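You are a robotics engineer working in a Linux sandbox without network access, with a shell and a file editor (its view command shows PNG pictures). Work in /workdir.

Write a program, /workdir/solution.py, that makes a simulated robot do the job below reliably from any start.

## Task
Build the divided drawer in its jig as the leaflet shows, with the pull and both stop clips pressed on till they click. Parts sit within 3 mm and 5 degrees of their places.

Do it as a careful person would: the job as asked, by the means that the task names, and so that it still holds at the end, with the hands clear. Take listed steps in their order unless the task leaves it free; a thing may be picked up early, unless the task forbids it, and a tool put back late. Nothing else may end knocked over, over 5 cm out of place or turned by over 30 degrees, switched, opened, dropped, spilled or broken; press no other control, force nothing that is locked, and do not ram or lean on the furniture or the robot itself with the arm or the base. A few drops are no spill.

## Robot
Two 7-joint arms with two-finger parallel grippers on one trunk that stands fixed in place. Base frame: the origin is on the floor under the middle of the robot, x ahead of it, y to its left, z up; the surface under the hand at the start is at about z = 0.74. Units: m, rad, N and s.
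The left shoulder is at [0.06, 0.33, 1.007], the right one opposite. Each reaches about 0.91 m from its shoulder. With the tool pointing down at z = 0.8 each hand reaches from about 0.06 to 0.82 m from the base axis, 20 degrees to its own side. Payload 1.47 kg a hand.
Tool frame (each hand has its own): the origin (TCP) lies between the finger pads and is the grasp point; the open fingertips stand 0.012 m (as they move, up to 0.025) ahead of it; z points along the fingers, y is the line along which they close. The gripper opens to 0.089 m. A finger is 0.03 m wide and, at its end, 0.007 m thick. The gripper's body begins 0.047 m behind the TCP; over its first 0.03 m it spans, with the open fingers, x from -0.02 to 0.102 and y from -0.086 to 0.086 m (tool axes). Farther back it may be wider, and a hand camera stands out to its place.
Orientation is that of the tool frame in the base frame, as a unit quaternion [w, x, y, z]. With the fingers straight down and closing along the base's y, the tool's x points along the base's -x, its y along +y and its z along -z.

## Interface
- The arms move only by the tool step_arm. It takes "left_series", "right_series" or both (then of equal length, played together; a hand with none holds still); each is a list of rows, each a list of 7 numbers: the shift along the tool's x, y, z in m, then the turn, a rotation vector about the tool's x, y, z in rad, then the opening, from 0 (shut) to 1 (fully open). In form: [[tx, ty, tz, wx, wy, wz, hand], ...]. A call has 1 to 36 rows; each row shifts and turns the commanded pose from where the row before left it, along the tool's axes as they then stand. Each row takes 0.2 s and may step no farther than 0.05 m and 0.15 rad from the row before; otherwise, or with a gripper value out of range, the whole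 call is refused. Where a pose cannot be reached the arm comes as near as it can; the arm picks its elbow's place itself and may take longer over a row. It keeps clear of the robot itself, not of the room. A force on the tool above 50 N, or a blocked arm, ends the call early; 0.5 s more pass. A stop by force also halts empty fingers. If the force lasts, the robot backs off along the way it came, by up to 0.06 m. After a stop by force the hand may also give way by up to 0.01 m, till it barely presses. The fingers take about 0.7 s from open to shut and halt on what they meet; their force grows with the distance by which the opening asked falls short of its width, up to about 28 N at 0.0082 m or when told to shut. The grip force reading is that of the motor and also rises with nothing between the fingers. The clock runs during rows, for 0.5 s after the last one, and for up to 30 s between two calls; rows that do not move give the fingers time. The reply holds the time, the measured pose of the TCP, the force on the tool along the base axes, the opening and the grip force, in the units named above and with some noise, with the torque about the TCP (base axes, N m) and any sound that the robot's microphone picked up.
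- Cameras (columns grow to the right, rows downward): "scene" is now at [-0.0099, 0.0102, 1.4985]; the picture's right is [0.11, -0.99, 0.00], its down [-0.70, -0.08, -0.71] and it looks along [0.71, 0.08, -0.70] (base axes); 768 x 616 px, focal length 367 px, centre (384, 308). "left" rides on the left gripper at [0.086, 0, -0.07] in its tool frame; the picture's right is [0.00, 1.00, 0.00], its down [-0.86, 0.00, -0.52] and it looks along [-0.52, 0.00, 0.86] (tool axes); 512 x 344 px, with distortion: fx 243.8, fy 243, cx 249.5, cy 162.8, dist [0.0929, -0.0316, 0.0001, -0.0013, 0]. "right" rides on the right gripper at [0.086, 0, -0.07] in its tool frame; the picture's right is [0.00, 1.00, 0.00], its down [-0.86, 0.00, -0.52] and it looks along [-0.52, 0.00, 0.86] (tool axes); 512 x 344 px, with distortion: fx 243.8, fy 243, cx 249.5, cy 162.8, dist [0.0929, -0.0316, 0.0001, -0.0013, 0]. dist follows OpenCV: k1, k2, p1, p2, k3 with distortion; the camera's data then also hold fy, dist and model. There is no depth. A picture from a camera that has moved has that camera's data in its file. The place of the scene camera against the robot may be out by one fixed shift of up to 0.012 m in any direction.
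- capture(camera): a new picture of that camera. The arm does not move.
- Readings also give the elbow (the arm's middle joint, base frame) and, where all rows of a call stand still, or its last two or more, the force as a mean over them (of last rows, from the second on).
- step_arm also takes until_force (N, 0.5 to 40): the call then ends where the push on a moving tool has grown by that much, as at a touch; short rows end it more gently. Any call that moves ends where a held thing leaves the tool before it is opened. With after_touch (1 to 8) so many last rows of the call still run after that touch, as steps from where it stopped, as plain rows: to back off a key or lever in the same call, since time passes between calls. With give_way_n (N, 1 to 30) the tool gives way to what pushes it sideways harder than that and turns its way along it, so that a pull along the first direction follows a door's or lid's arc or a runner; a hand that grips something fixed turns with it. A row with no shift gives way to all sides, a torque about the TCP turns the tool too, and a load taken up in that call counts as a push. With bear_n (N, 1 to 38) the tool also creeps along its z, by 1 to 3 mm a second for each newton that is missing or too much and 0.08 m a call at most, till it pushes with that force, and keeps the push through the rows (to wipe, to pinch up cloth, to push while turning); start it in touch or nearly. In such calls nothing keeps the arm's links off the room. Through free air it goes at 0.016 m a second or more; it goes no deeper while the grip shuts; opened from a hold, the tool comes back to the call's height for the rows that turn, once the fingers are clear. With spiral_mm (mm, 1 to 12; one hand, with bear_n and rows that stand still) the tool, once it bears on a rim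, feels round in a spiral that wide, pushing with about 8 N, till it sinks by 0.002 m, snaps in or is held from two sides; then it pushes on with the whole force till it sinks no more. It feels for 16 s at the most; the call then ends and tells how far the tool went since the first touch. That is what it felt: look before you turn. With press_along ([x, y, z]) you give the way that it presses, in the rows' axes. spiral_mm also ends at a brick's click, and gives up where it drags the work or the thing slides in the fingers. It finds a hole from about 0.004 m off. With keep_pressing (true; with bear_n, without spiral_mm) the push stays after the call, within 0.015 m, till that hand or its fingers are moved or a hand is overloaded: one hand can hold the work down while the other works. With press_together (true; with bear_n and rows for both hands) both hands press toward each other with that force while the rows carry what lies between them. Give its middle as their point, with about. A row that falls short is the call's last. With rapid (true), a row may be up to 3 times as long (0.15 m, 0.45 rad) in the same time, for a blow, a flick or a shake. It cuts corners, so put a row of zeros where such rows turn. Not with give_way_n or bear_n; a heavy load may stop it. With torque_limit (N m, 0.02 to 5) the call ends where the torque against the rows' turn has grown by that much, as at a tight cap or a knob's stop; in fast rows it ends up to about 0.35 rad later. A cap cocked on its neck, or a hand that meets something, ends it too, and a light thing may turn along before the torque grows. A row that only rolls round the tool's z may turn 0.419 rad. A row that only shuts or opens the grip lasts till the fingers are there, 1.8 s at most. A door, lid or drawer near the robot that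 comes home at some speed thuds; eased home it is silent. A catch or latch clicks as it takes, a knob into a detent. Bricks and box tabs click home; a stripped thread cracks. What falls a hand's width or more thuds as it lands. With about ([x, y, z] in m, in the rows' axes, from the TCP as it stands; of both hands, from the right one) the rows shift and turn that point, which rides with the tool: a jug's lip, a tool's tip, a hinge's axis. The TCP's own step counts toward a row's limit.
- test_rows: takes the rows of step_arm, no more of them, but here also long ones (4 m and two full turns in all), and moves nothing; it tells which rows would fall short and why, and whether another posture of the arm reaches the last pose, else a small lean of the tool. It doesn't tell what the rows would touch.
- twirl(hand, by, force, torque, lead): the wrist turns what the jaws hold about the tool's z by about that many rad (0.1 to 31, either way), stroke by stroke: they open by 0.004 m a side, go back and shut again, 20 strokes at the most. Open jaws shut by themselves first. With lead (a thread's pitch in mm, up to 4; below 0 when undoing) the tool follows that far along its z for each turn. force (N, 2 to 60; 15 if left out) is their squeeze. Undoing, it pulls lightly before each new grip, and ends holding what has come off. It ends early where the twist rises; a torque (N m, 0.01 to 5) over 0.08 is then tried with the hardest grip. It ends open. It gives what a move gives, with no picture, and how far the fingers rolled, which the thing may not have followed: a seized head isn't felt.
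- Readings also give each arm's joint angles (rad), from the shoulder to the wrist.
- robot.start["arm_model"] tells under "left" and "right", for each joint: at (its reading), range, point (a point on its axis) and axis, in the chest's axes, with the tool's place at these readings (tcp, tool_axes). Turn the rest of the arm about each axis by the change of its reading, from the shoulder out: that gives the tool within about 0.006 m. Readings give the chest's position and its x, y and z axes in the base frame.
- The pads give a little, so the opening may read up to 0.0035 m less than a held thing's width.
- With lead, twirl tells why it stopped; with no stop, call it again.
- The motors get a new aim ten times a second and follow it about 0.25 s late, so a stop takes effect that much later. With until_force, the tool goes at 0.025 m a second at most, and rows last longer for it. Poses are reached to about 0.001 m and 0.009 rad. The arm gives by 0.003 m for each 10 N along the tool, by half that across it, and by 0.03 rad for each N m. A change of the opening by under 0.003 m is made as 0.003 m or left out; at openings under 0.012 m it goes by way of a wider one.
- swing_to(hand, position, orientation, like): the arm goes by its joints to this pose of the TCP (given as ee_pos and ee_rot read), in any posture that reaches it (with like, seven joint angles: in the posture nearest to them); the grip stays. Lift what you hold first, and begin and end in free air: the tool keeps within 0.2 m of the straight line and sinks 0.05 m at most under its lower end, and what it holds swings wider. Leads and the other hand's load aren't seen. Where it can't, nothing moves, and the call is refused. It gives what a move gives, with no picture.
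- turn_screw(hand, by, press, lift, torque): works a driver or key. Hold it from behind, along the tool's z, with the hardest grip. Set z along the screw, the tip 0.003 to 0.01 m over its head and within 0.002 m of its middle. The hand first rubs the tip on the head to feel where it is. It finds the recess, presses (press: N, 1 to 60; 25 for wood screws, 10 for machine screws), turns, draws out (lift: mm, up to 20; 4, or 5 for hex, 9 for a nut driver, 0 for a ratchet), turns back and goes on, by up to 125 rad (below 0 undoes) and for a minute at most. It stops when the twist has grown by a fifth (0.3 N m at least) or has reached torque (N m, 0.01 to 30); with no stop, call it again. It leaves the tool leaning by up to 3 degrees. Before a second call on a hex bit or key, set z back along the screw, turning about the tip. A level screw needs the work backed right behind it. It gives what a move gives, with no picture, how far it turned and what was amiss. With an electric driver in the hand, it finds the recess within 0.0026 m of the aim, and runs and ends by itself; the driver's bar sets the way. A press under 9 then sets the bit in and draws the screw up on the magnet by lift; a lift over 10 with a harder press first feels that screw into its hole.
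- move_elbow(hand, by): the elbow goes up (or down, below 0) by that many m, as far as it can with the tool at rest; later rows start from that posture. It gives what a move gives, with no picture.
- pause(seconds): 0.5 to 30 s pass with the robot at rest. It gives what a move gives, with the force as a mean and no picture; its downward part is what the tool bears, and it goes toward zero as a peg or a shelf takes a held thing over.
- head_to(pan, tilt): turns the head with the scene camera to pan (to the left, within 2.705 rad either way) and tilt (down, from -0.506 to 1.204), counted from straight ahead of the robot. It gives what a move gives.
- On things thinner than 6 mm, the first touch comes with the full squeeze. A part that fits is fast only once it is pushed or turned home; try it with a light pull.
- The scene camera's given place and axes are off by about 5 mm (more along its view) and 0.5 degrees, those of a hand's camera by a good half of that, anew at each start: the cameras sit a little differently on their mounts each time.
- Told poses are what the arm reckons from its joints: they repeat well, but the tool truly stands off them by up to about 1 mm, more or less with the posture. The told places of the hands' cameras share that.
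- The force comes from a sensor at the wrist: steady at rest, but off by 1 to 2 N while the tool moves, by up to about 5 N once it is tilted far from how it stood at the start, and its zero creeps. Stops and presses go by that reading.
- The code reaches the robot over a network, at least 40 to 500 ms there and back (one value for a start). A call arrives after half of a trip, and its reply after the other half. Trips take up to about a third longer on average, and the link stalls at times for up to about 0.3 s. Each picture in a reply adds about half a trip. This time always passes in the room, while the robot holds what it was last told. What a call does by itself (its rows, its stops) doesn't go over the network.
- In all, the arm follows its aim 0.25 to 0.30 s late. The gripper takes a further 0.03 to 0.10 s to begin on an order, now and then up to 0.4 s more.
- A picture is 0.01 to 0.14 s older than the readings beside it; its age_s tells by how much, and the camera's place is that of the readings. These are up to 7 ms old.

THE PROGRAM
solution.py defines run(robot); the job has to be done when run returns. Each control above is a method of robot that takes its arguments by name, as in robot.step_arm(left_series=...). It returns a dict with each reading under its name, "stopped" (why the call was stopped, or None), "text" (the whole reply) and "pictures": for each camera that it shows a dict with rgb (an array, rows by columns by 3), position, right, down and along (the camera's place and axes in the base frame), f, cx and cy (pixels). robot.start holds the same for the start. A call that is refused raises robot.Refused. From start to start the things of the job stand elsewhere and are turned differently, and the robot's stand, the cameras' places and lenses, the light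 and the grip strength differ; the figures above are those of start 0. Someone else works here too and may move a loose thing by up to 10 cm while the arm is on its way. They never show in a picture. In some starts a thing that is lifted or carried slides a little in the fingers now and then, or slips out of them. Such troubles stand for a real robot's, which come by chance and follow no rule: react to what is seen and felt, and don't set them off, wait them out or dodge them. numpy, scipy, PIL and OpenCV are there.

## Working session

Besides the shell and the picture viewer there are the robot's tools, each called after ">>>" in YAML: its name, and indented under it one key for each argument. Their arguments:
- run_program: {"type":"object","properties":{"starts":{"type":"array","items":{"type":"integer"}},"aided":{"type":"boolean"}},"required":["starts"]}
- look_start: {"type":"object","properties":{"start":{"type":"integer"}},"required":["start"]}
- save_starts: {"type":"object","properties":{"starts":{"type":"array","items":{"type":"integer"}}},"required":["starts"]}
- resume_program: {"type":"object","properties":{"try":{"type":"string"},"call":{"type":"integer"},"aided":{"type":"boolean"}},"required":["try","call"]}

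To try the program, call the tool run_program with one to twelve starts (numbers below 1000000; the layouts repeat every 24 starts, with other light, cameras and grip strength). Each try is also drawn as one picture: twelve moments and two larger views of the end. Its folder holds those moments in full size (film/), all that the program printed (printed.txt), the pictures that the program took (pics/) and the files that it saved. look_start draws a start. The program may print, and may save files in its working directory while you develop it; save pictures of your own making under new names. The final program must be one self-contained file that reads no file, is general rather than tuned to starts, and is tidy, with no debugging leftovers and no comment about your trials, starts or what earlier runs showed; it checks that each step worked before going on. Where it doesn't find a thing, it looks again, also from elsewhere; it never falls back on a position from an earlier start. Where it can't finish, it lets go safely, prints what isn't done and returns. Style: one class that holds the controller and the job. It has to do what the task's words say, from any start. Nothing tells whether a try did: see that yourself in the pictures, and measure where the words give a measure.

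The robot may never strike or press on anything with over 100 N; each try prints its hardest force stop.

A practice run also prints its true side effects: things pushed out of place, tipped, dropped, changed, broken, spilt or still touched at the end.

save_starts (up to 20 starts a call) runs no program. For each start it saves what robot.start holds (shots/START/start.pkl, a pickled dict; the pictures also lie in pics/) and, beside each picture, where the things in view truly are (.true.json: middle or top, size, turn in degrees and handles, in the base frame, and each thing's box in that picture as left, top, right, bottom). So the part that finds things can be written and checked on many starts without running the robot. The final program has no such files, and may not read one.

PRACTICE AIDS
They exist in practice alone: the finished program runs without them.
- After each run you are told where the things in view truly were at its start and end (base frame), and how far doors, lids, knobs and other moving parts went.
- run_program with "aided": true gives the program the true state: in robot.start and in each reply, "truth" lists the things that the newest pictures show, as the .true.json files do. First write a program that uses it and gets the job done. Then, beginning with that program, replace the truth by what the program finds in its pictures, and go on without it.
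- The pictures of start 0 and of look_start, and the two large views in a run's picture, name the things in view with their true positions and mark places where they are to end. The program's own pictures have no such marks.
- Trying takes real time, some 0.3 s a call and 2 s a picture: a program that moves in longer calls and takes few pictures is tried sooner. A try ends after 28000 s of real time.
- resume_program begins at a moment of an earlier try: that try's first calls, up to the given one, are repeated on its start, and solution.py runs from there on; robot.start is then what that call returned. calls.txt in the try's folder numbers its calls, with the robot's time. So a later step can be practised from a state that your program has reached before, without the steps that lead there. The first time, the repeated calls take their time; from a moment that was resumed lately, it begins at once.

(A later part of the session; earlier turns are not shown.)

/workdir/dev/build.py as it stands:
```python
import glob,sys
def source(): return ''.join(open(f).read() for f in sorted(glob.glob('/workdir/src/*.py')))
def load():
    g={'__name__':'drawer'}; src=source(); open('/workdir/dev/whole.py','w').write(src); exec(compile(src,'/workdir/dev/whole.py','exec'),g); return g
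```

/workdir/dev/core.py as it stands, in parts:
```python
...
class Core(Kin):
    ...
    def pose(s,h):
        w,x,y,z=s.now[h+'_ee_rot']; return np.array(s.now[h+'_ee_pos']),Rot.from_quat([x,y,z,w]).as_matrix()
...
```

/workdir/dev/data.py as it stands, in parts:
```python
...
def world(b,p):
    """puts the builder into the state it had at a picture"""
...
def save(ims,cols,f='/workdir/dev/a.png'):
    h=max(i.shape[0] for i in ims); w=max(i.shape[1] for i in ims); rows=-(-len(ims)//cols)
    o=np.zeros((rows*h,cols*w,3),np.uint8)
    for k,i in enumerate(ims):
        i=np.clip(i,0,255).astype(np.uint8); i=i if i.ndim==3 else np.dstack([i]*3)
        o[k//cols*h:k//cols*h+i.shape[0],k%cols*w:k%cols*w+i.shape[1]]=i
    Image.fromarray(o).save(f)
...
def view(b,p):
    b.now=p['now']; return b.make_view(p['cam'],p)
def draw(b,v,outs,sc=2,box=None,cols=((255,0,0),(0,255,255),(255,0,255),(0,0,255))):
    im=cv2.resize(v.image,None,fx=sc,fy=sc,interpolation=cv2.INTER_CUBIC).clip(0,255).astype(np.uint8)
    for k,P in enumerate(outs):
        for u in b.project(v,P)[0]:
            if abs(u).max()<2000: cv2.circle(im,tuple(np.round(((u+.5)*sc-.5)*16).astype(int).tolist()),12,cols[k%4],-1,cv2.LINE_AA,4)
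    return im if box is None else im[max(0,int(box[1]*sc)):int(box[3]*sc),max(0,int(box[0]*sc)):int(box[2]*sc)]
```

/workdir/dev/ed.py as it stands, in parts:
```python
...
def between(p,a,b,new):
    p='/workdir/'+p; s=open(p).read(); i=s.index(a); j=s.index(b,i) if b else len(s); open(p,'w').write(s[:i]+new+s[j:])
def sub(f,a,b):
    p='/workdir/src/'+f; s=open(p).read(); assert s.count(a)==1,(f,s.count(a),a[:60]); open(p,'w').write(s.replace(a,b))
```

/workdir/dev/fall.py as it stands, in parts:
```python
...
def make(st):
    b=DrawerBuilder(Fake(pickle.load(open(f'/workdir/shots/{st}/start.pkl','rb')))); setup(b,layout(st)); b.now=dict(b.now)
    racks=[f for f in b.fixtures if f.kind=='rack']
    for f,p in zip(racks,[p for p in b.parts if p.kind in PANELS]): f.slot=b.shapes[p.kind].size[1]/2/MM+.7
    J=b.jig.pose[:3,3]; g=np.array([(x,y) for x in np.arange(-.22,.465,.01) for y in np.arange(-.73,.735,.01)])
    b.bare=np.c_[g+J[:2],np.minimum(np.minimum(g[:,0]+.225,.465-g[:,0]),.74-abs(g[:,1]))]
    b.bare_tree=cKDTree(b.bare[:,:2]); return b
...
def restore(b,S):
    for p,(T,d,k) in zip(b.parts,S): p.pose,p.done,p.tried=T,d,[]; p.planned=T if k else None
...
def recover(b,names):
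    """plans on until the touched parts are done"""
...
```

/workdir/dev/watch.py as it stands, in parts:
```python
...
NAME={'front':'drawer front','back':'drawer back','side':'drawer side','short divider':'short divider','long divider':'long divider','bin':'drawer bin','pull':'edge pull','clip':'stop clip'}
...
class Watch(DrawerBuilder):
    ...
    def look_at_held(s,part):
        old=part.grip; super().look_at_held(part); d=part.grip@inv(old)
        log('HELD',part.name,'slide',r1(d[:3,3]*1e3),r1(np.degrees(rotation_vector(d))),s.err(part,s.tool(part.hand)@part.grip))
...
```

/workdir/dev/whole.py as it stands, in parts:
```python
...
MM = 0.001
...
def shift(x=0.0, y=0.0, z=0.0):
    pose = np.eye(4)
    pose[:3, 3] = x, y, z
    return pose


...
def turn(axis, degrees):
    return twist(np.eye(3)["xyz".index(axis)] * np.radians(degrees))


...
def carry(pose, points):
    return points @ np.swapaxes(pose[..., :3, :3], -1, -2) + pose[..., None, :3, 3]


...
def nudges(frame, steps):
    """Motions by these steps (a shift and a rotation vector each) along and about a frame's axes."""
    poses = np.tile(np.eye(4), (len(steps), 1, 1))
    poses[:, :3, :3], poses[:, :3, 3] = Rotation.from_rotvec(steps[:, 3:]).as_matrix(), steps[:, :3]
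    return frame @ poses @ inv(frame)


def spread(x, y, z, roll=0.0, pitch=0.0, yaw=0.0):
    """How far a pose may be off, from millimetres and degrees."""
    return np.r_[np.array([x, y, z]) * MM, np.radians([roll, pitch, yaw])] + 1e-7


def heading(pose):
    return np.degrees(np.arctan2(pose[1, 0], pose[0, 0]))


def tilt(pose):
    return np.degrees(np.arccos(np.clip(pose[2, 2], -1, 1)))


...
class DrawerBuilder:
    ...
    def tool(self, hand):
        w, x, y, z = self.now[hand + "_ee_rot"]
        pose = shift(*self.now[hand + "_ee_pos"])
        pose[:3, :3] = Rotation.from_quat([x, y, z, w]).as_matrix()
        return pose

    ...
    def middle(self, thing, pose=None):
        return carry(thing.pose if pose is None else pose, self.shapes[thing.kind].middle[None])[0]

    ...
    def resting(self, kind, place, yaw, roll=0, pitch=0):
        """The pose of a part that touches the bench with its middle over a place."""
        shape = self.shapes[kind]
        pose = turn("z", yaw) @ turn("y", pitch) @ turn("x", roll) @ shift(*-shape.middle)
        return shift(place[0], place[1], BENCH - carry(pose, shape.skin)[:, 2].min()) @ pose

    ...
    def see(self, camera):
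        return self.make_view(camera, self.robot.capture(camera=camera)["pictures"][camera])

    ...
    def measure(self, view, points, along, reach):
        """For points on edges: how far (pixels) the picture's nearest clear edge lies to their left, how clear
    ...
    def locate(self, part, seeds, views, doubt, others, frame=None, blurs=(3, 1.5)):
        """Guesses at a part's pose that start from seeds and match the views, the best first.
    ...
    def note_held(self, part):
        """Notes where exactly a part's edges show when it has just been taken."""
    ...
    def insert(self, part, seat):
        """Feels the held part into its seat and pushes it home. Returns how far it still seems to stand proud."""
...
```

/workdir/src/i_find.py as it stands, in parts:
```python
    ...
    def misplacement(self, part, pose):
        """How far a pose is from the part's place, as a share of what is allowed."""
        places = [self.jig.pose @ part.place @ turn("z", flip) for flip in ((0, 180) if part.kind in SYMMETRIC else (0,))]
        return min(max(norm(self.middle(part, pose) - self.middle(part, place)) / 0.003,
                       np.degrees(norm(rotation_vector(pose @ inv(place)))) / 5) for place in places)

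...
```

```bash
cd /workdir; python3 dev/build.py; cat > dev/upside.py <<'EOF'
"""dev only: clips upside down on the bench or in the drawer"""
from fall import *
cases=[(9,'left clip',(-51,26,13.7),12),(9,'right clip',(-60,-95,13.7),40),(2,'left clip',(-180,250,0),30),(14,'right clip',(0,-400,0),100),(22,'left clip',(200,100,0),0),(8,'left clip',(-170,0,0),70)]
for k in map(int,sys.argv[1:]):
    st,name,(x,y,z),yaw=cases[k]
    b=make(st); N=pickle.load(open(f'/tmp/nom{st}.pkl','rb')); mv=[m for m in N if m['name']==name][-1]; restore(b,mv['state'])
    p=next(q for q in b.parts if q.name==name); J=b.jig.pose
    p.pose=shift(z=z*MM)@b.resting('clip',carry(J,np.array([[x*MM,y*MM,0]]))[0],yaw,180,0)
    t=time.time(); signal.alarm(250)
    try: r,log=recover(b,[name])
    except Done: r,log='SLOW',[]
    print(k,cases[k],r,'%.0fs'%(time.time()-t),'; '.join(log),flush=True)
EOF
cd dev; (python3 upside.py 0 2 4 > /tmp/u0.txt 2>&1 &  python3 upside.py 1 3 5 > /tmp/u1.txt 2>&1; wait); cat /tmp/u0.txt /tmp/u1.txt
```

```text
0 (9, 'left clip', (-51, 26, 13.7), 12) ok 45s left clip L15>15w3@-100,188 tilt180>180>180; left clip R30>-31w24@-124,243 tilt180>119>119; left clip L54>-40w24@-120,271 tilt119>25>0; left clip L30
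2 (2, 'left clip', (-180, 250, 0), 30) ok 7s left clip L30>-31w24@-146,257 tilt180>119>119; left clip R-34>65w24@-161,238 tilt119>20>0; left clip L10
4 (22, 'left clip', (200, 100, 0), 0) NONE left clip@[200. 100.  14.] r180 p-0 y0 32s 
1 (9, 'right clip', (-60, -95, 13.7), 40) ok 40s right clip R-15>-15w5@-111,-198 tilt180>180>180; right clip R-30>31w24@-120,-252 tilt180>119>119; right clip R59>-40w24@-109,-280 tilt119>20>0; right clip R20
3 (14, 'right clip', (0, -400, 0), 100) ok 6s right clip R-30>31w24@0,-418 tilt180>119>119; right clip L59>-40w24@-20,-409 tilt119>20>0; right clip R0
5 (8, 'left clip', (-170, 0, 0), 70) ok 14s left clip L-10>51w24@-200,99 tilt180>119>119; left clip R-29>65w24@-209,69 tilt119>25>0; left clip L20
```

```bash
cd /workdir/dev; cat data.py; cat > held2.py <<'EOF'
"""dev only: scores of the looks at held parts"""
from data import *
from watch import NAME
for run in sys.argv[1:]:
    b,P=load(run); out=[]
    for i,p in enumerate(P):
        tag=p['tag'].split(' <')[0]
        if not tag.startswith(('note_held','look_at_held')): continue
        world(b,p); b.mounts=dict(p['mounts']); part=next(q for q in b.parts if q.name==tag.split(':')[1]); b.see=lambda h:view(b,p)
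        if tag.startswith('note'): b.note_held(part); continue
        if not part.edges: continue
        b.look_at_held(part); T=b.tool(part.hand)@part.grip; c=b.middle(part,T); v=view(b,p); pose=v.tool@part.grip
        m,cl,_=b.measure(v,carry(pose,part.edges.points),part.edges.along@pose[:3,:3].T,2)
        t=min((t for t in p['truth'] if t['name']==NAME[part.kind]),key=lambda t:norm(t['centre']-c)); e=(t['centre']-c)*1e3
        out.append('%d %s %.2f n%d e%.0f t%.0f'%(i,part.kind[:6],np.mean(cl*np.exp(-m**2)),len(m),norm(e),abs(tilt(T)-t['tilt'])))
    print(run,'; '.join(out),flush=True)
EOF
ls ../runs | tail -8; (python3 held2.py 23:200 23:201 23:204 > /tmp/h0.txt 2>&1 & python3 held2.py 23:208 23:209 23:205 > /tmp/h1.txt 2>&1; wait); cat /tmp/h0.txt /tmp/h1.txt
```

```text
import sys; sys.path.insert(0,'/workdir/dev')
from harness import *
import plan_test as PT, pl
from PIL import Image
np.set_printoptions(precision=2,suppress=True,linewidth=200)
class FR: Refused=KeyError
S0=pickle.load(open('/workdir/shots/0/start.pkl','rb')); r0=FR(); r0.start=S0; N0=shift(.0862,0,-.0695); N0[:3,:3]=Rotation.from_matrix(np.transpose([[0,1,0],[-.8561,0,-.5168],[-.5168,0,.8561]])).as_matrix(); NOM=dict(left=N0,right=N0)
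def load(run):
    """run: '16:2' -> builder, pictures"""
    a,st=run.split(':'); d=pl.pics(f'/workdir/runs/{int(a):03d}_start{st}')
    r=FR(); r.start=dict(d['start']); P=d['pics']
    r.start['pictures']=S0['pictures']
    b=DrawerBuilder(r)
    b.cameras=NOM
    for p in P:
        if p['cam'] in HANDS:
            T=b.camera_pose(p)@inv(N0); x,y,z,w=Rotation.from_matrix(T[:3,:3]).as_quat(); p['now']={**p['now'],p['cam']+'_ee_pos':T[:3,3],p['cam']+'_ee_rot':[w,x,y,z]}
    if os.path.exists('/workdir/dev/mounts.pkl'):
        M=pickle.load(open('/workdir/dev/mounts.pkl','rb'))
        for h in HANDS+('scene',): b.mounts[h]=M.get((run,h),np.eye(4))
    return b,P
def world(b,p):
    """puts the builder into the state it had at a picture"""
    b.now=p['now']; b.fixtures=[]
    for n,k,T,h,g in p['world']:
        q=next((q for q in b.parts if q.name==n),None)
        if q: q.pose,q.hand,q.grip=T,h,g; q.seen,q.stood,q.done=p.get('extra',{}).get(n,(None,None,False))
        else:
            f=b.add_fixture(k,T)
            if k=='jig': b.jig=f
            if k=='bench': b.bench=f
    g=np.array([(x,y) for x in np.arange(-.22,.3,.01) for y in np.arange(-.6,.6,.01)]); b.bare=np.c_[g+b.jig.pose[:2,3],np.full(len(g),.1)]; b.bare_tree=cKDTree(b.bare[:,:2])
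def save(ims,cols,f='/workdir/dev/a.png'):
    h=max(i.shape[0] for i in ims); w=max(i.shape[1] for i in ims); rows=-(-len(ims)//cols)
    o=np.zeros((rows*h,cols*w,3),np.uint8)
    for k,i in enumerate(ims):
        i=np.clip(i,0,255).astype(np.uint8); i=i if i.ndim==3 else np.dstack([i]*3)
        o[k//cols*h:k//cols*h+i.shape[0],k%cols*w:k%cols*w+i.shape[1]]=i
    Image.fromarray(o).save(f)
R16=['16:%d'%k for k in (2,4,8,11,13,19,20,21)]; R15=['15:9','15:18','15:3']
def view(b,p):
    b.now=p['now']; return b.make_view(p['cam'],p)
def draw(b,v,outs,sc=2,box=None,cols=((255,0,0),(0,255,255),(255,0,255),(0,0,255))):
    im=cv2.resize(v.image,None,fx=sc,fy=sc,interpolation=cv2.INTER_CUBIC).clip(0,255).astype(np.uint8)
    for k,P in enumerate(outs):
        for u in b.project(v,P)[0]:
            if abs(u).max()<2000: cv2.circle(im,tuple(np.round(((u+.5)*sc-.5)*16).astype(int).tolist()),12,cols[k%4],-1,cv2.LINE_AA,4)
    return im if box is None else im[max(0,int(box[1]*sc)):int(box[3]*sc),max(0,int(box[0]*sc)):int(box[2]*sc)]
022_start204
022_start205
023_start201
023_start204
023_start206
023_start207
023_start208
023_start209
Traceback (most recent call last):
  File "/workdir/dev/held2.py", line 5, in <module>
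    b,P=load(run); out=[]
        ~~~~^^^^^
  File "/workdir/dev/data.py", line 10, in load
    a,st=run.split(':'); d=pl.pics(f'/workdir/runs/{int(a):03d}_start{st}')
                           ~~~~~~~^^^^^^^^^^^^^^^^^^^^^^^^^^^^^^^^^^^^^^^^^
  File "/workdir/dev/pl.py", line 8, in pics
    D=pickle.load(open(d+'/pics.pkl','rb')); F=sorted((f for f in glob.glob(d+'/pics/*.png') if '/000_' not in f),key=lambda f:int(f.split('/')[-1].split('_')[0]))
                  ~~~~^^^^^^^^^^^^^^^^^^^^
FileNotFoundError: [Errno 2] No such file or directory: '/workdir/runs/023_start200/pics.pkl'
23:208 37 back 0.89 n322 e2 t0; 38 back 0.86 n322 e2 t0; 39 back 0.80 n322 e2 t0; 40 back 0.82 n322 e2 t0; 46 front 0.94 n307 e3 t1; 47 front 0.69 n307 e3 t0; 48 front 0.61 n307 e2 t0; 49 front 0.58 n307 e2 t0; 55 side 0.68 n248 e2 t2; 61 side 0.89 n164 e1 t0; 67 short  0.73 n194 e1 t0; 73 short  0.86 n192 e3 t0; 79 long d 0.79 n96 e6 t1; 101 long d 0.77 n102 e2 t0; 107 bin 0.75 n377 e2 t0; 113 bin 0.74 n432 e1 t0; 119 bin 0.74 n434 e1 t0; 125 pull 0.72 n280 e1 t1; 143 clip 0.93 n124 e2 t0; 151 clip 0.97 n124 e3 t0; 315 clip 0.77 n154 e2 t0
23:209 37 back 0.86 n311 e3 t0; 38 back 0.85 n311 e3 t0; 44 front 0.89 n265 e2 t1; 45 front 0.52 n265 e3 t1; 46 front 0.53 n265 e2 t0; 47 front 0.59 n265 e2 t0; 48 front 0.53 n265 e1 t0; 49 front 0.58 n265 e4 t1; 50 front 0.49 n265 e3 t1; 62 front 0.69 n286 e2 t0; 71 side 0.73 n188 e1 t0; 80 side 0.81 n182 e2 t0; 89 short  0.78 n185 e1 t0; 98 short  0.76 n215 e2 t0; 107 long d 0.67 n142 e3 t0; 116 long d 0.87 n107 e5 t0; 122 bin 0.70 n431 e1 t0; 128 bin 0.64 n414 e1 t0; 143 bin 0.69 n415 e2 t0; 149 pull 0.70 n274 e1 t0; 173 clip 0.78 n156 e1 t0; 185 clip 0.87 n140 e1 t0; 186 clip 0.82 n140 e1 t1; 187 clip 0.82 n140 e2 t1; 188 clip 0.75 n140 e1 t2
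Traceback (most recent call last):
  File "/workdir/dev/held2.py", line 5, in <module>
    b,P=load(run); out=[]
        ~~~~^^^^^
  File "/workdir/dev/data.py", line 10, in load
    a,st=run.split(':'); d=pl.pics(f'/workdir/runs/{int(a):03d}_start{st}')
                           ~~~~~~~^^^^^^^^^^^^^^^^^^^^^^^^^^^^^^^^^^^^^^^^^
  File "/workdir/dev/pl.py", line 8, in pics
    D=pickle.load(open(d+'/pics.pkl','rb')); F=sorted((f for f in glob.glob(d+'/pics/*.png') if '/000_' not in f),key=lambda f:int(f.split('/')[-1].split('_')[0]))
                  ~~~~^^^^^^^^^^^^^^^^^^^^
FileNotFoundError: [Errno 2] No such file or directory: '/workdir/runs/023_start205/pics.pkl'
```

```bash
cd /workdir/dev; (python3 held2.py 23:204 23:201 > /tmp/h0.txt 2>&1 & python3 held2.py 23:206 23:207 > /tmp/h1.txt 2>&1; wait); cat /tmp/h0.txt /tmp/h1.txt; python3 lg.py ../runs/023_start204/log.txt | cut -c1-170 | sed -n 1,110p
```

```text
23:204 37 back 0.44 n264 e9 t1; 38 back 0.49 n264 e8 t4; 39 back 0.39 n264 e20 t1; 45 front 0.70 n310 e3 t0; 46 front 0.59 n310 e4 t1; 47 front 0.63 n310 e6 t1; 48 front 0.56 n310 e5 t1; 54 side 0.78 n222 e1 t0; 55 side 0.12 n222 e12 t24; 56 side 0.06 n222 e4 t25; 57 side 0.12 n222 e12 t24; 58 side 0.06 n222 e4 t25; 59 side 0.13 n222 e12 t25; 60 side 0.07 n222 e5 t26; 76 back 0.88 n298 e2 t0; 82 side 0.77 n185 e3 t0; 83 side 0.68 n185 e2 t0; 92 side 0.79 n162 e1 t0; 101 short  0.78 n192 e1 t0; 110 short  0.68 n202 e1 t0; 119 long d 0.65 n115 e4 t0; 128 long d 0.66 n109 e3 t2; 139 bin 0.54 n502 e2 t0; 145 bin 0.59 n431 e1 t0; 151 bin 0.64 n452 e2 t1; 157 pull 0.80 n255 e1 t0; 169 clip 0.77 n148 e1 t0
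23:201 37 back 0.73 n299 e1 t0; 43 front 0.87 n257 e1 t0; 44 front 0.56 n257 e1 t1; 53 side 0.86 n248 e1 t0; 59 side 0.71 n215 e1 t0; 65 short  0.84 n194 e1 t0; 71 short  0.81 n312 e2 t0; 77 long d 0.72 n220 e1 t0; 83 long d 0.85 n199 e4 t0; 89 bin 0.81 n399 e1 t0; 95 bin 0.64 n458 e2 t0; 104 bin 0.81 n442 e2 t0; 110 pull 0.77 n267 e1 t0
23:206 40 back 0.78 n282 e2 t1; 41 back 0.73 n282 e1 t2; 58 front 0.93 n278 e1 t1; 67 side 0.78 n192 e1 t0; 76 side 0.71 n187 e1 t0; 85 short  0.81 n188 e2 t0; 94 short  0.75 n186 e2 t0; 103 long d 0.80 n92 e2 t0; 112 long d 0.70 n96 e1 t0; 118 bin 0.70 n427 e1 t0; 141 bin 0.65 n444 e3 t2; 147 bin 0.60 n417 e2 t0; 153 pull 0.85 n264 e2 t0; 171 clip 0.88 n134 e1 t0; 189 clip 0.72 n133 e2 t0; 190 clip 0.64 n133 e2 t0
23:207 40 back 0.77 n267 e2 t0; 46 front 0.89 n268 e2 t0; 52 side 0.72 n198 e3 t0; 58 side 0.93 n190 e0 t0; 64 short  0.88 n244 e2 t0; 70 short  0.84 n181 e2 t0; 76 long d 0.86 n104 e6 t2; 82 long d 0.71 n93 e1 t0; 91 bin 0.68 n496 e2 t0; 100 bin 0.65 n509 e3 t0; 106 bin 0.71 n477 e1 t0; 121 pull 0.80 n288 e1 t0; 133 clip 0.78 n161 e2 t0; 145 clip 0.94 n152 e1 t0

SURVEY jig [660.2 -20.3 740] -0.1 t272 
#110 back L45o32 | LOOK s1.02 err [0.5 3.8 0. ] | LOOK s1.09 err [0.7 3.8 0. ] | HELD slide [-12.4 -0.1 12.3] [-0 0.5 0] err [ 1.6 4.7 -7.1] tilt 2 | HELD slide [-5.2 -0 
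#182 front L0 | HELD slide [0 -0 12.5] [-0 -0.5 -0] err [ 0.7 1.8 -0.6] tilt 1 . | HELD slide [-0 -0 0.5] [-0 3.5 0] err [0.4 5.4 0.1] tilt 1 | HELD slide [-0 -0 -0] [-0 
#279 left side R20 . | HELD slide [0 0 -0] [-0 0 0] err [3.3 0.1 1.9] tilt 25 | HELD slide [-0 0 0] [-0 0 -0] err [3.8 0.1 1.9] tilt 25 | HELD slide [-0 0 0] [0 -0 -0] er
#506 back R48o-32 . ok 
#545 left side L0 . . ok rm 
#606 right side R0 . ok rm 
#644 right short divider R0 . ok rm 
#681 left short divider L0 . ok rm 
#717 far long divider L10 | LOOK s1.59 err [-1.9 2.8 0. ] | LOOK s1.60 err [-1.9 3. 0. ] . ok rm 
#766 near long divider L0 | LOOK s1.56 err [-1.4 2.7 0. ] | HELD slide [0 -0 3] [-0 -2 -0] err [ 0.4 1.2 -1.1] tilt 0 ok 
#794 green bin R30>30w50@-122,-232 
#818 green bin L10 | LOOK s2.44 err [ 1.8 2.9 -0. ] 
#825 green bin L20 | LOOK s2.51 err [ 1.8 2.9 -0. ] | LOOK s1.97 err [ 2. 2.8 -0. ] . ok 
#856 yellow bin R10 . ok 
#884 blue bin R0 | HELD slide [0 0 5] [0 -0 -0] err [1.4 0.4 0.3] tilt 1 ok 
#912 pull R30 . ok 
#956 left clip R59>-35w24@-137,230 tilt119>25>0 | id p163 [529 205 754] y-120 t0 
#989 left clip L10 . ok 
#1029 right clip R59>-40w24@-132,-239 tilt119>20>0 | #1046 stopped in row 8 (right hand): the held thing left the tool; the comma | SB right clip slipped out of the finge
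```

```bash
cd /workdir; cp -r src src_024a; cat dev/ed.py; python3 - <<'EOF'
import sys; sys.path.insert(0,'dev')
from ed import *
between('src/i_find.py','    def look_at_held(self, part):','    def misplacement(self','''    def look_at_held(self, part):
        """Takes account of how a part has slid down and swivelled in the fingers since it was taken."""
        view = self.see(part.hand)
        frame = shift(*view.tool[:3, 3]) @ turn("z", heading(view.tool @ turn("z", 90)) - 90)

        def slides(downs, swivels):
            steps = np.array([(0, 0, -down * MM, 0, np.radians(swivel), 0) for down in downs for swivel in swivels])
            return nudges(frame, steps) @ view.tool @ part.edges.grip, 0.06 * steps.any(1) + 0.3 * np.abs(steps[:, 4])

        def match(pose):
            misses, clarity, _ = self.measure(view, carry(pose, part.edges.points), part.edges.along @ pose[:3, :3].T, 2)
            return np.mean(clarity * np.exp(-misses ** 2))

        poses, costs = slides(np.arange(0, 28, 0.5), np.arange(-8, 8.1, 0.5))
        best = poses[np.argmax([match(pose) for pose in poses] - costs)]
        if match(best) < 0.5:
            seeds = slides((0, 10, 20), range(-48, 49, 8))[0]
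            guesses = self.locate(part, seeds, [view], spread(6, 0.5, 6, 0.5, 5, 0.5), (), frame, (6, 3, 1.5))
            best = max([best] + [guess.pose for guess in guesses], key=match)
        part.grip = inv(view.tool) @ best

''')
EOF
python3 dev/build.py; cd dev; (python3 held2.py 23:204 > /tmp/h0.txt 2>&1 & python3 held2.py 23:209 > /tmp/h1.txt 2>&1; wait); cat /tmp/h0.txt /tmp/h1.txt
```

```text
def edit(p,*pairs):
    p='/workdir/'+p; s=open(p).read()
    for a,b in pairs:
        assert a in s,(p,a); s=s.replace(a,b)
    open(p,'w').write(s)
def between(p,a,b,new):
    p='/workdir/'+p; s=open(p).read(); i=s.index(a); j=s.index(b,i) if b else len(s); open(p,'w').write(s[:i]+new+s[j:])
def sub(f,a,b):
    p='/workdir/src/'+f; s=open(p).read(); assert s.count(a)==1,(f,s.count(a),a[:60]); open(p,'w').write(s.replace(a,b))
23:204 37 back 0.44 n264 e9 t1; 38 back 0.49 n264 e8 t4; 39 back 0.39 n264 e20 t1; 45 front 0.70 n311 e3 t0; 46 front 0.59 n311 e4 t1; 47 front 0.62 n311 e6 t1; 48 front 0.56 n311 e5 t1; 54 side 0.77 n219 e1 t0; 55 side 0.38 n219 e6 t3; 56 side 0.26 n219 e2 t0; 57 side 0.42 n219 e7 t6; 58 side 0.46 n219 e2 t0; 59 side 0.25 n219 e2 t0; 60 side 0.40 n219 e5 t4; 76 back 0.87 n299 e2 t0; 82 side 0.77 n186 e3 t0; 83 side 0.68 n186 e2 t0; 92 side 0.80 n163 e1 t0; 101 short  0.79 n190 e1 t0; 110 short  0.67 n199 e1 t0; 119 long d 0.65 n118 e4 t0; 128 long d 0.67 n109 e3 t2; 139 bin 0.55 n509 e2 t0; 145 bin 0.59 n428 e1 t0; 151 bin 0.64 n450 e2 t1; 157 pull 0.79 n252 e1 t0; 169 clip 0.77 n147 e1 t0
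23:209 37 back 0.86 n311 e3 t0; 38 back 0.85 n311 e3 t0; 44 front 0.89 n265 e2 t1; 45 front 0.52 n265 e3 t1; 46 front 0.53 n265 e2 t0; 47 front 0.59 n265 e2 t0; 48 front 0.53 n265 e1 t0; 49 front 0.58 n265 e4 t1; 50 front 0.49 n265 e3 t1; 62 front 0.69 n287 e2 t0; 71 side 0.72 n186 e1 t0; 80 side 0.81 n179 e2 t0; 89 short  0.75 n186 e1 t0; 98 short  0.76 n215 e2 t0; 107 long d 0.68 n139 e3 t0; 116 long d 0.87 n107 e5 t0; 122 bin 0.69 n442 e1 t0; 128 bin 0.64 n417 e1 t0; 143 bin 0.70 n413 e2 t0; 149 pull 0.70 n271 e1 t0; 173 clip 0.78 n153 e1 t0; 185 clip 0.88 n138 e1 t0; 186 clip 0.84 n138 e1 t1; 187 clip 0.83 n138 e2 t1; 188 clip 0.82 n138 e1 t1
```

```bash
cd /workdir/dev; cat > held3.py <<'EOF'
from data import *
from watch import NAME
b,P=load(sys.argv[1]); ims=[]
for i in map(int,sys.argv[2].split(',')):
    p=P[i]; tag=p['tag'].split(' <')[0]
    world(b,p); b.mounts=dict(p['mounts']); part=next(q for q in b.parts if q.name==tag.split(':')[1]); b.see=lambda h:view(b,p); v=view(b,p)
    if tag.startswith('note'): b.note_held(part)
    else: b.look_at_held(part)
    T=v.tool@part.grip; c=b.middle(part,T)
    t=min((t for t in p['truth'] if t['name']==NAME[part.kind]),key=lambda t:norm(t['centre']-c)); e=(t['centre']-c)
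    print(i,e*1e3,(part.grip@inv(part.edges.grip))[:3,3]*1e3,t['tilt'])
    ims.append(draw(b,v,[carry(T,part.edges.points),carry(shift(z=e[2])@T,part.edges.points)],sc=1.8))
save(ims,2)
EOF
python3 held3.py 23:204 36,37,38,39
```

```text
36 [1.04 2.82 0.01] [0. 0. 0.] 0
37 [ 1.67  5.11 -6.84] [-12.46  -0.03  12.29] 2
38 [ 1.06  6.36 -5.29] [-13.93  -0.08  14.35] 4
39 [ -0.15   5.92 -18.75] [-3.33  0.06  3.73] 3
```

View /workdir/dev/a.png

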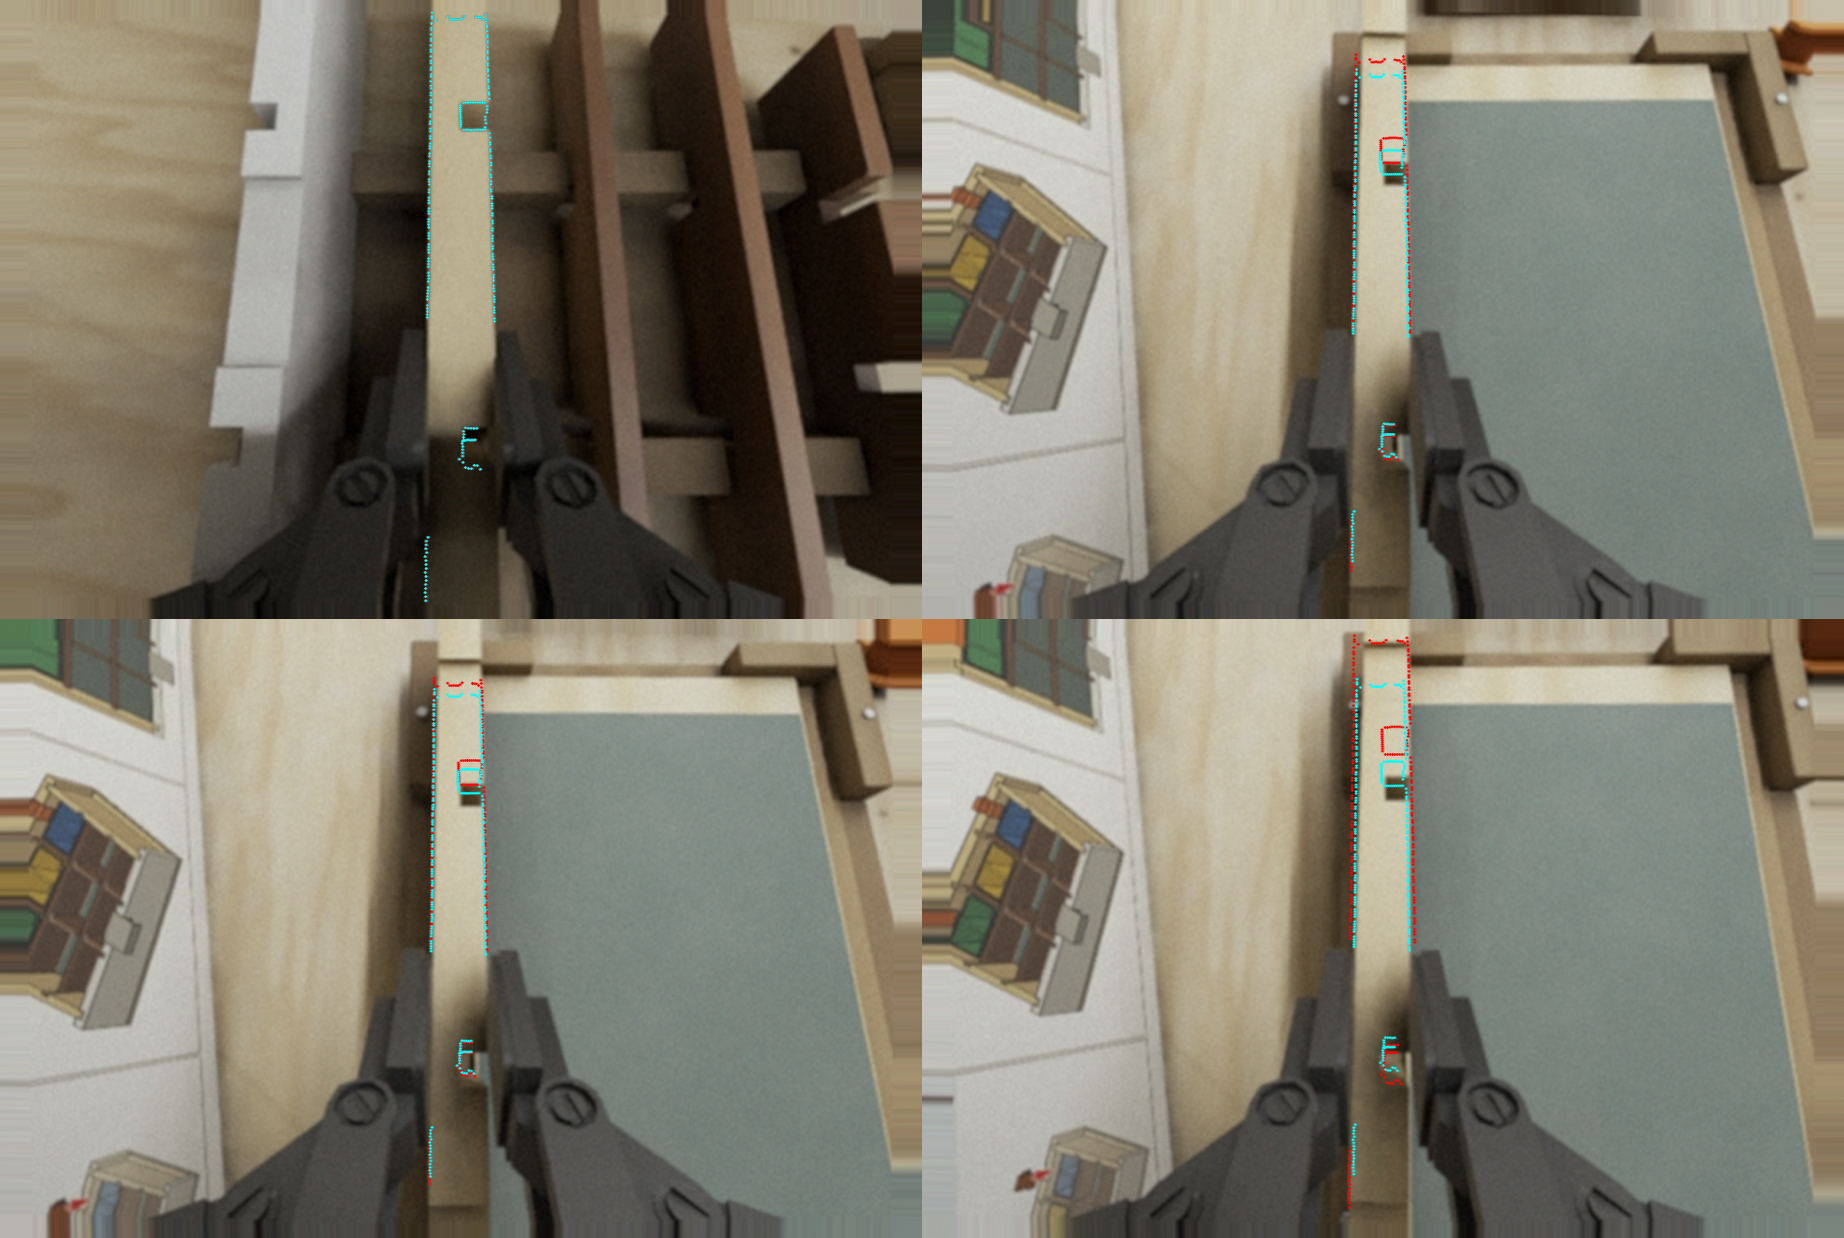

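```bash
cd /workdir; python3 - <<'EOF'
import sys; sys.path.insert(0,'dev')
from ed import *
sub('i_find.py','''        if match(best) < 0.5:
            seeds = slides((0, 10, 20), range(-48, 49, 8))[0]
            guesses = self.locate(part, seeds, [view], spread(6, 0.5, 6, 0.5, 5, 0.5), (), frame, (6, 3, 1.5))
            best = max([best] + [guess.pose for guess in guesses], key=match)
''','''        if match(best) < 0.52:
            seeds = [best, *slides(range(0, 30, 4), range(-48, 49, 6))[0]]
            best = self.locate(part, seeds, [view], spread(3, 0.5, 3, 0.5, 3, 0.5), (), frame, (6, 3, 2, 1.5))[0].pose
''')
EOF
python3 dev/build.py; cd dev; (python3 held2.py 23:204 > /tmp/h0.txt 2>&1 & python3 held2.py 23:209 > /tmp/h1.txt 2>&1; wait); cat /tmp/h0.txt /tmp/h1.txt | cut -c1-620; python3 held3.py 23:204 36,37,38,39,53,55,56,57
```

```text
23:204 37 back 0.12 n264 e3 t1; 38 back 0.11 n264 e3 t0; 39 back 0.11 n264 e2 t0; 45 front 0.70 n312 e3 t0; 46 front 0.58 n312 e4 t1; 47 front 0.62 n312 e6 t1; 48 front 0.56 n312 e5 t1; 54 side 0.78 n225 e1 t0; 55 side 0.29 n225 e2 t0; 56 side 0.17 n225 e2 t0; 57 side 0.17 n225 e2 t0; 58 side 0.23 n225 e2 t0; 59 side 0.15 n225 e2 t0; 60 side 0.29 n225 e2 t0; 76 back 0.88 n298 e2 t0; 82 side 0.77 n185 e3 t0; 83 side 0.68 n185 e2 t0; 92 side 0.79 n161 e1 t0; 101 short  0.79 n190 e1 t0; 110 short  0.66 n201 e1 t0; 119 long d 0.65 n119 e4 t0; 128 long d 0.66 n109 e2 t2; 139 bin 0.54 n518 e2 t0; 145 bin 0.59 n430 e1 t
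23:209 37 back 0.86 n311 e3 t0; 38 back 0.85 n311 e3 t0; 44 front 0.89 n265 e2 t1; 45 front 0.22 n265 e2 t1; 46 front 0.53 n265 e2 t0; 47 front 0.59 n265 e2 t0; 48 front 0.53 n265 e1 t0; 49 front 0.58 n265 e4 t1; 50 front 0.19 n265 e2 t0; 62 front 0.69 n288 e2 t0; 71 side 0.72 n187 e1 t0; 80 side 0.81 n182 e2 t0; 89 short  0.76 n181 e1 t0; 98 short  0.76 n217 e2 t0; 107 long d 0.67 n139 e3 t0; 116 long d 0.87 n107 e5 t0; 122 bin 0.70 n435 e1 t0; 128 bin 0.63 n417 e1 t0; 143 bin 0.69 n412 e2 t0; 149 pull 0.70 n272 e1 t0; 173 clip 0.78 n152 e1 t0; 185 clip 0.87 n139 e1 t0; 186 clip 0.82 n139 e1 t1; 187 clip 0.81 n1
36 [1.04 2.82 0.01] [0. 0. 0.] 0
37 [ 3.26  0.88 -0.68] [-18.19   1.1   13.43] 2
38 [ 2.7   1.12 -1.04] [-17.61   1.16  13.43] 4
39 [ 1.56  1.   -0.66] [-17.81   1.06  13.76] 3
53 [1.15 0.07 0.7 ] [0. 0. 0.] 0
55 [0.58 0.98 1.1 ] [-9.64  0.56  0.03] 25
56 [1.2  0.87 1.74] [-9.72  0.59  0.03] 25
57 [0.67 1.01 1.22] [-9.71  0.66 -0.07] 25
```

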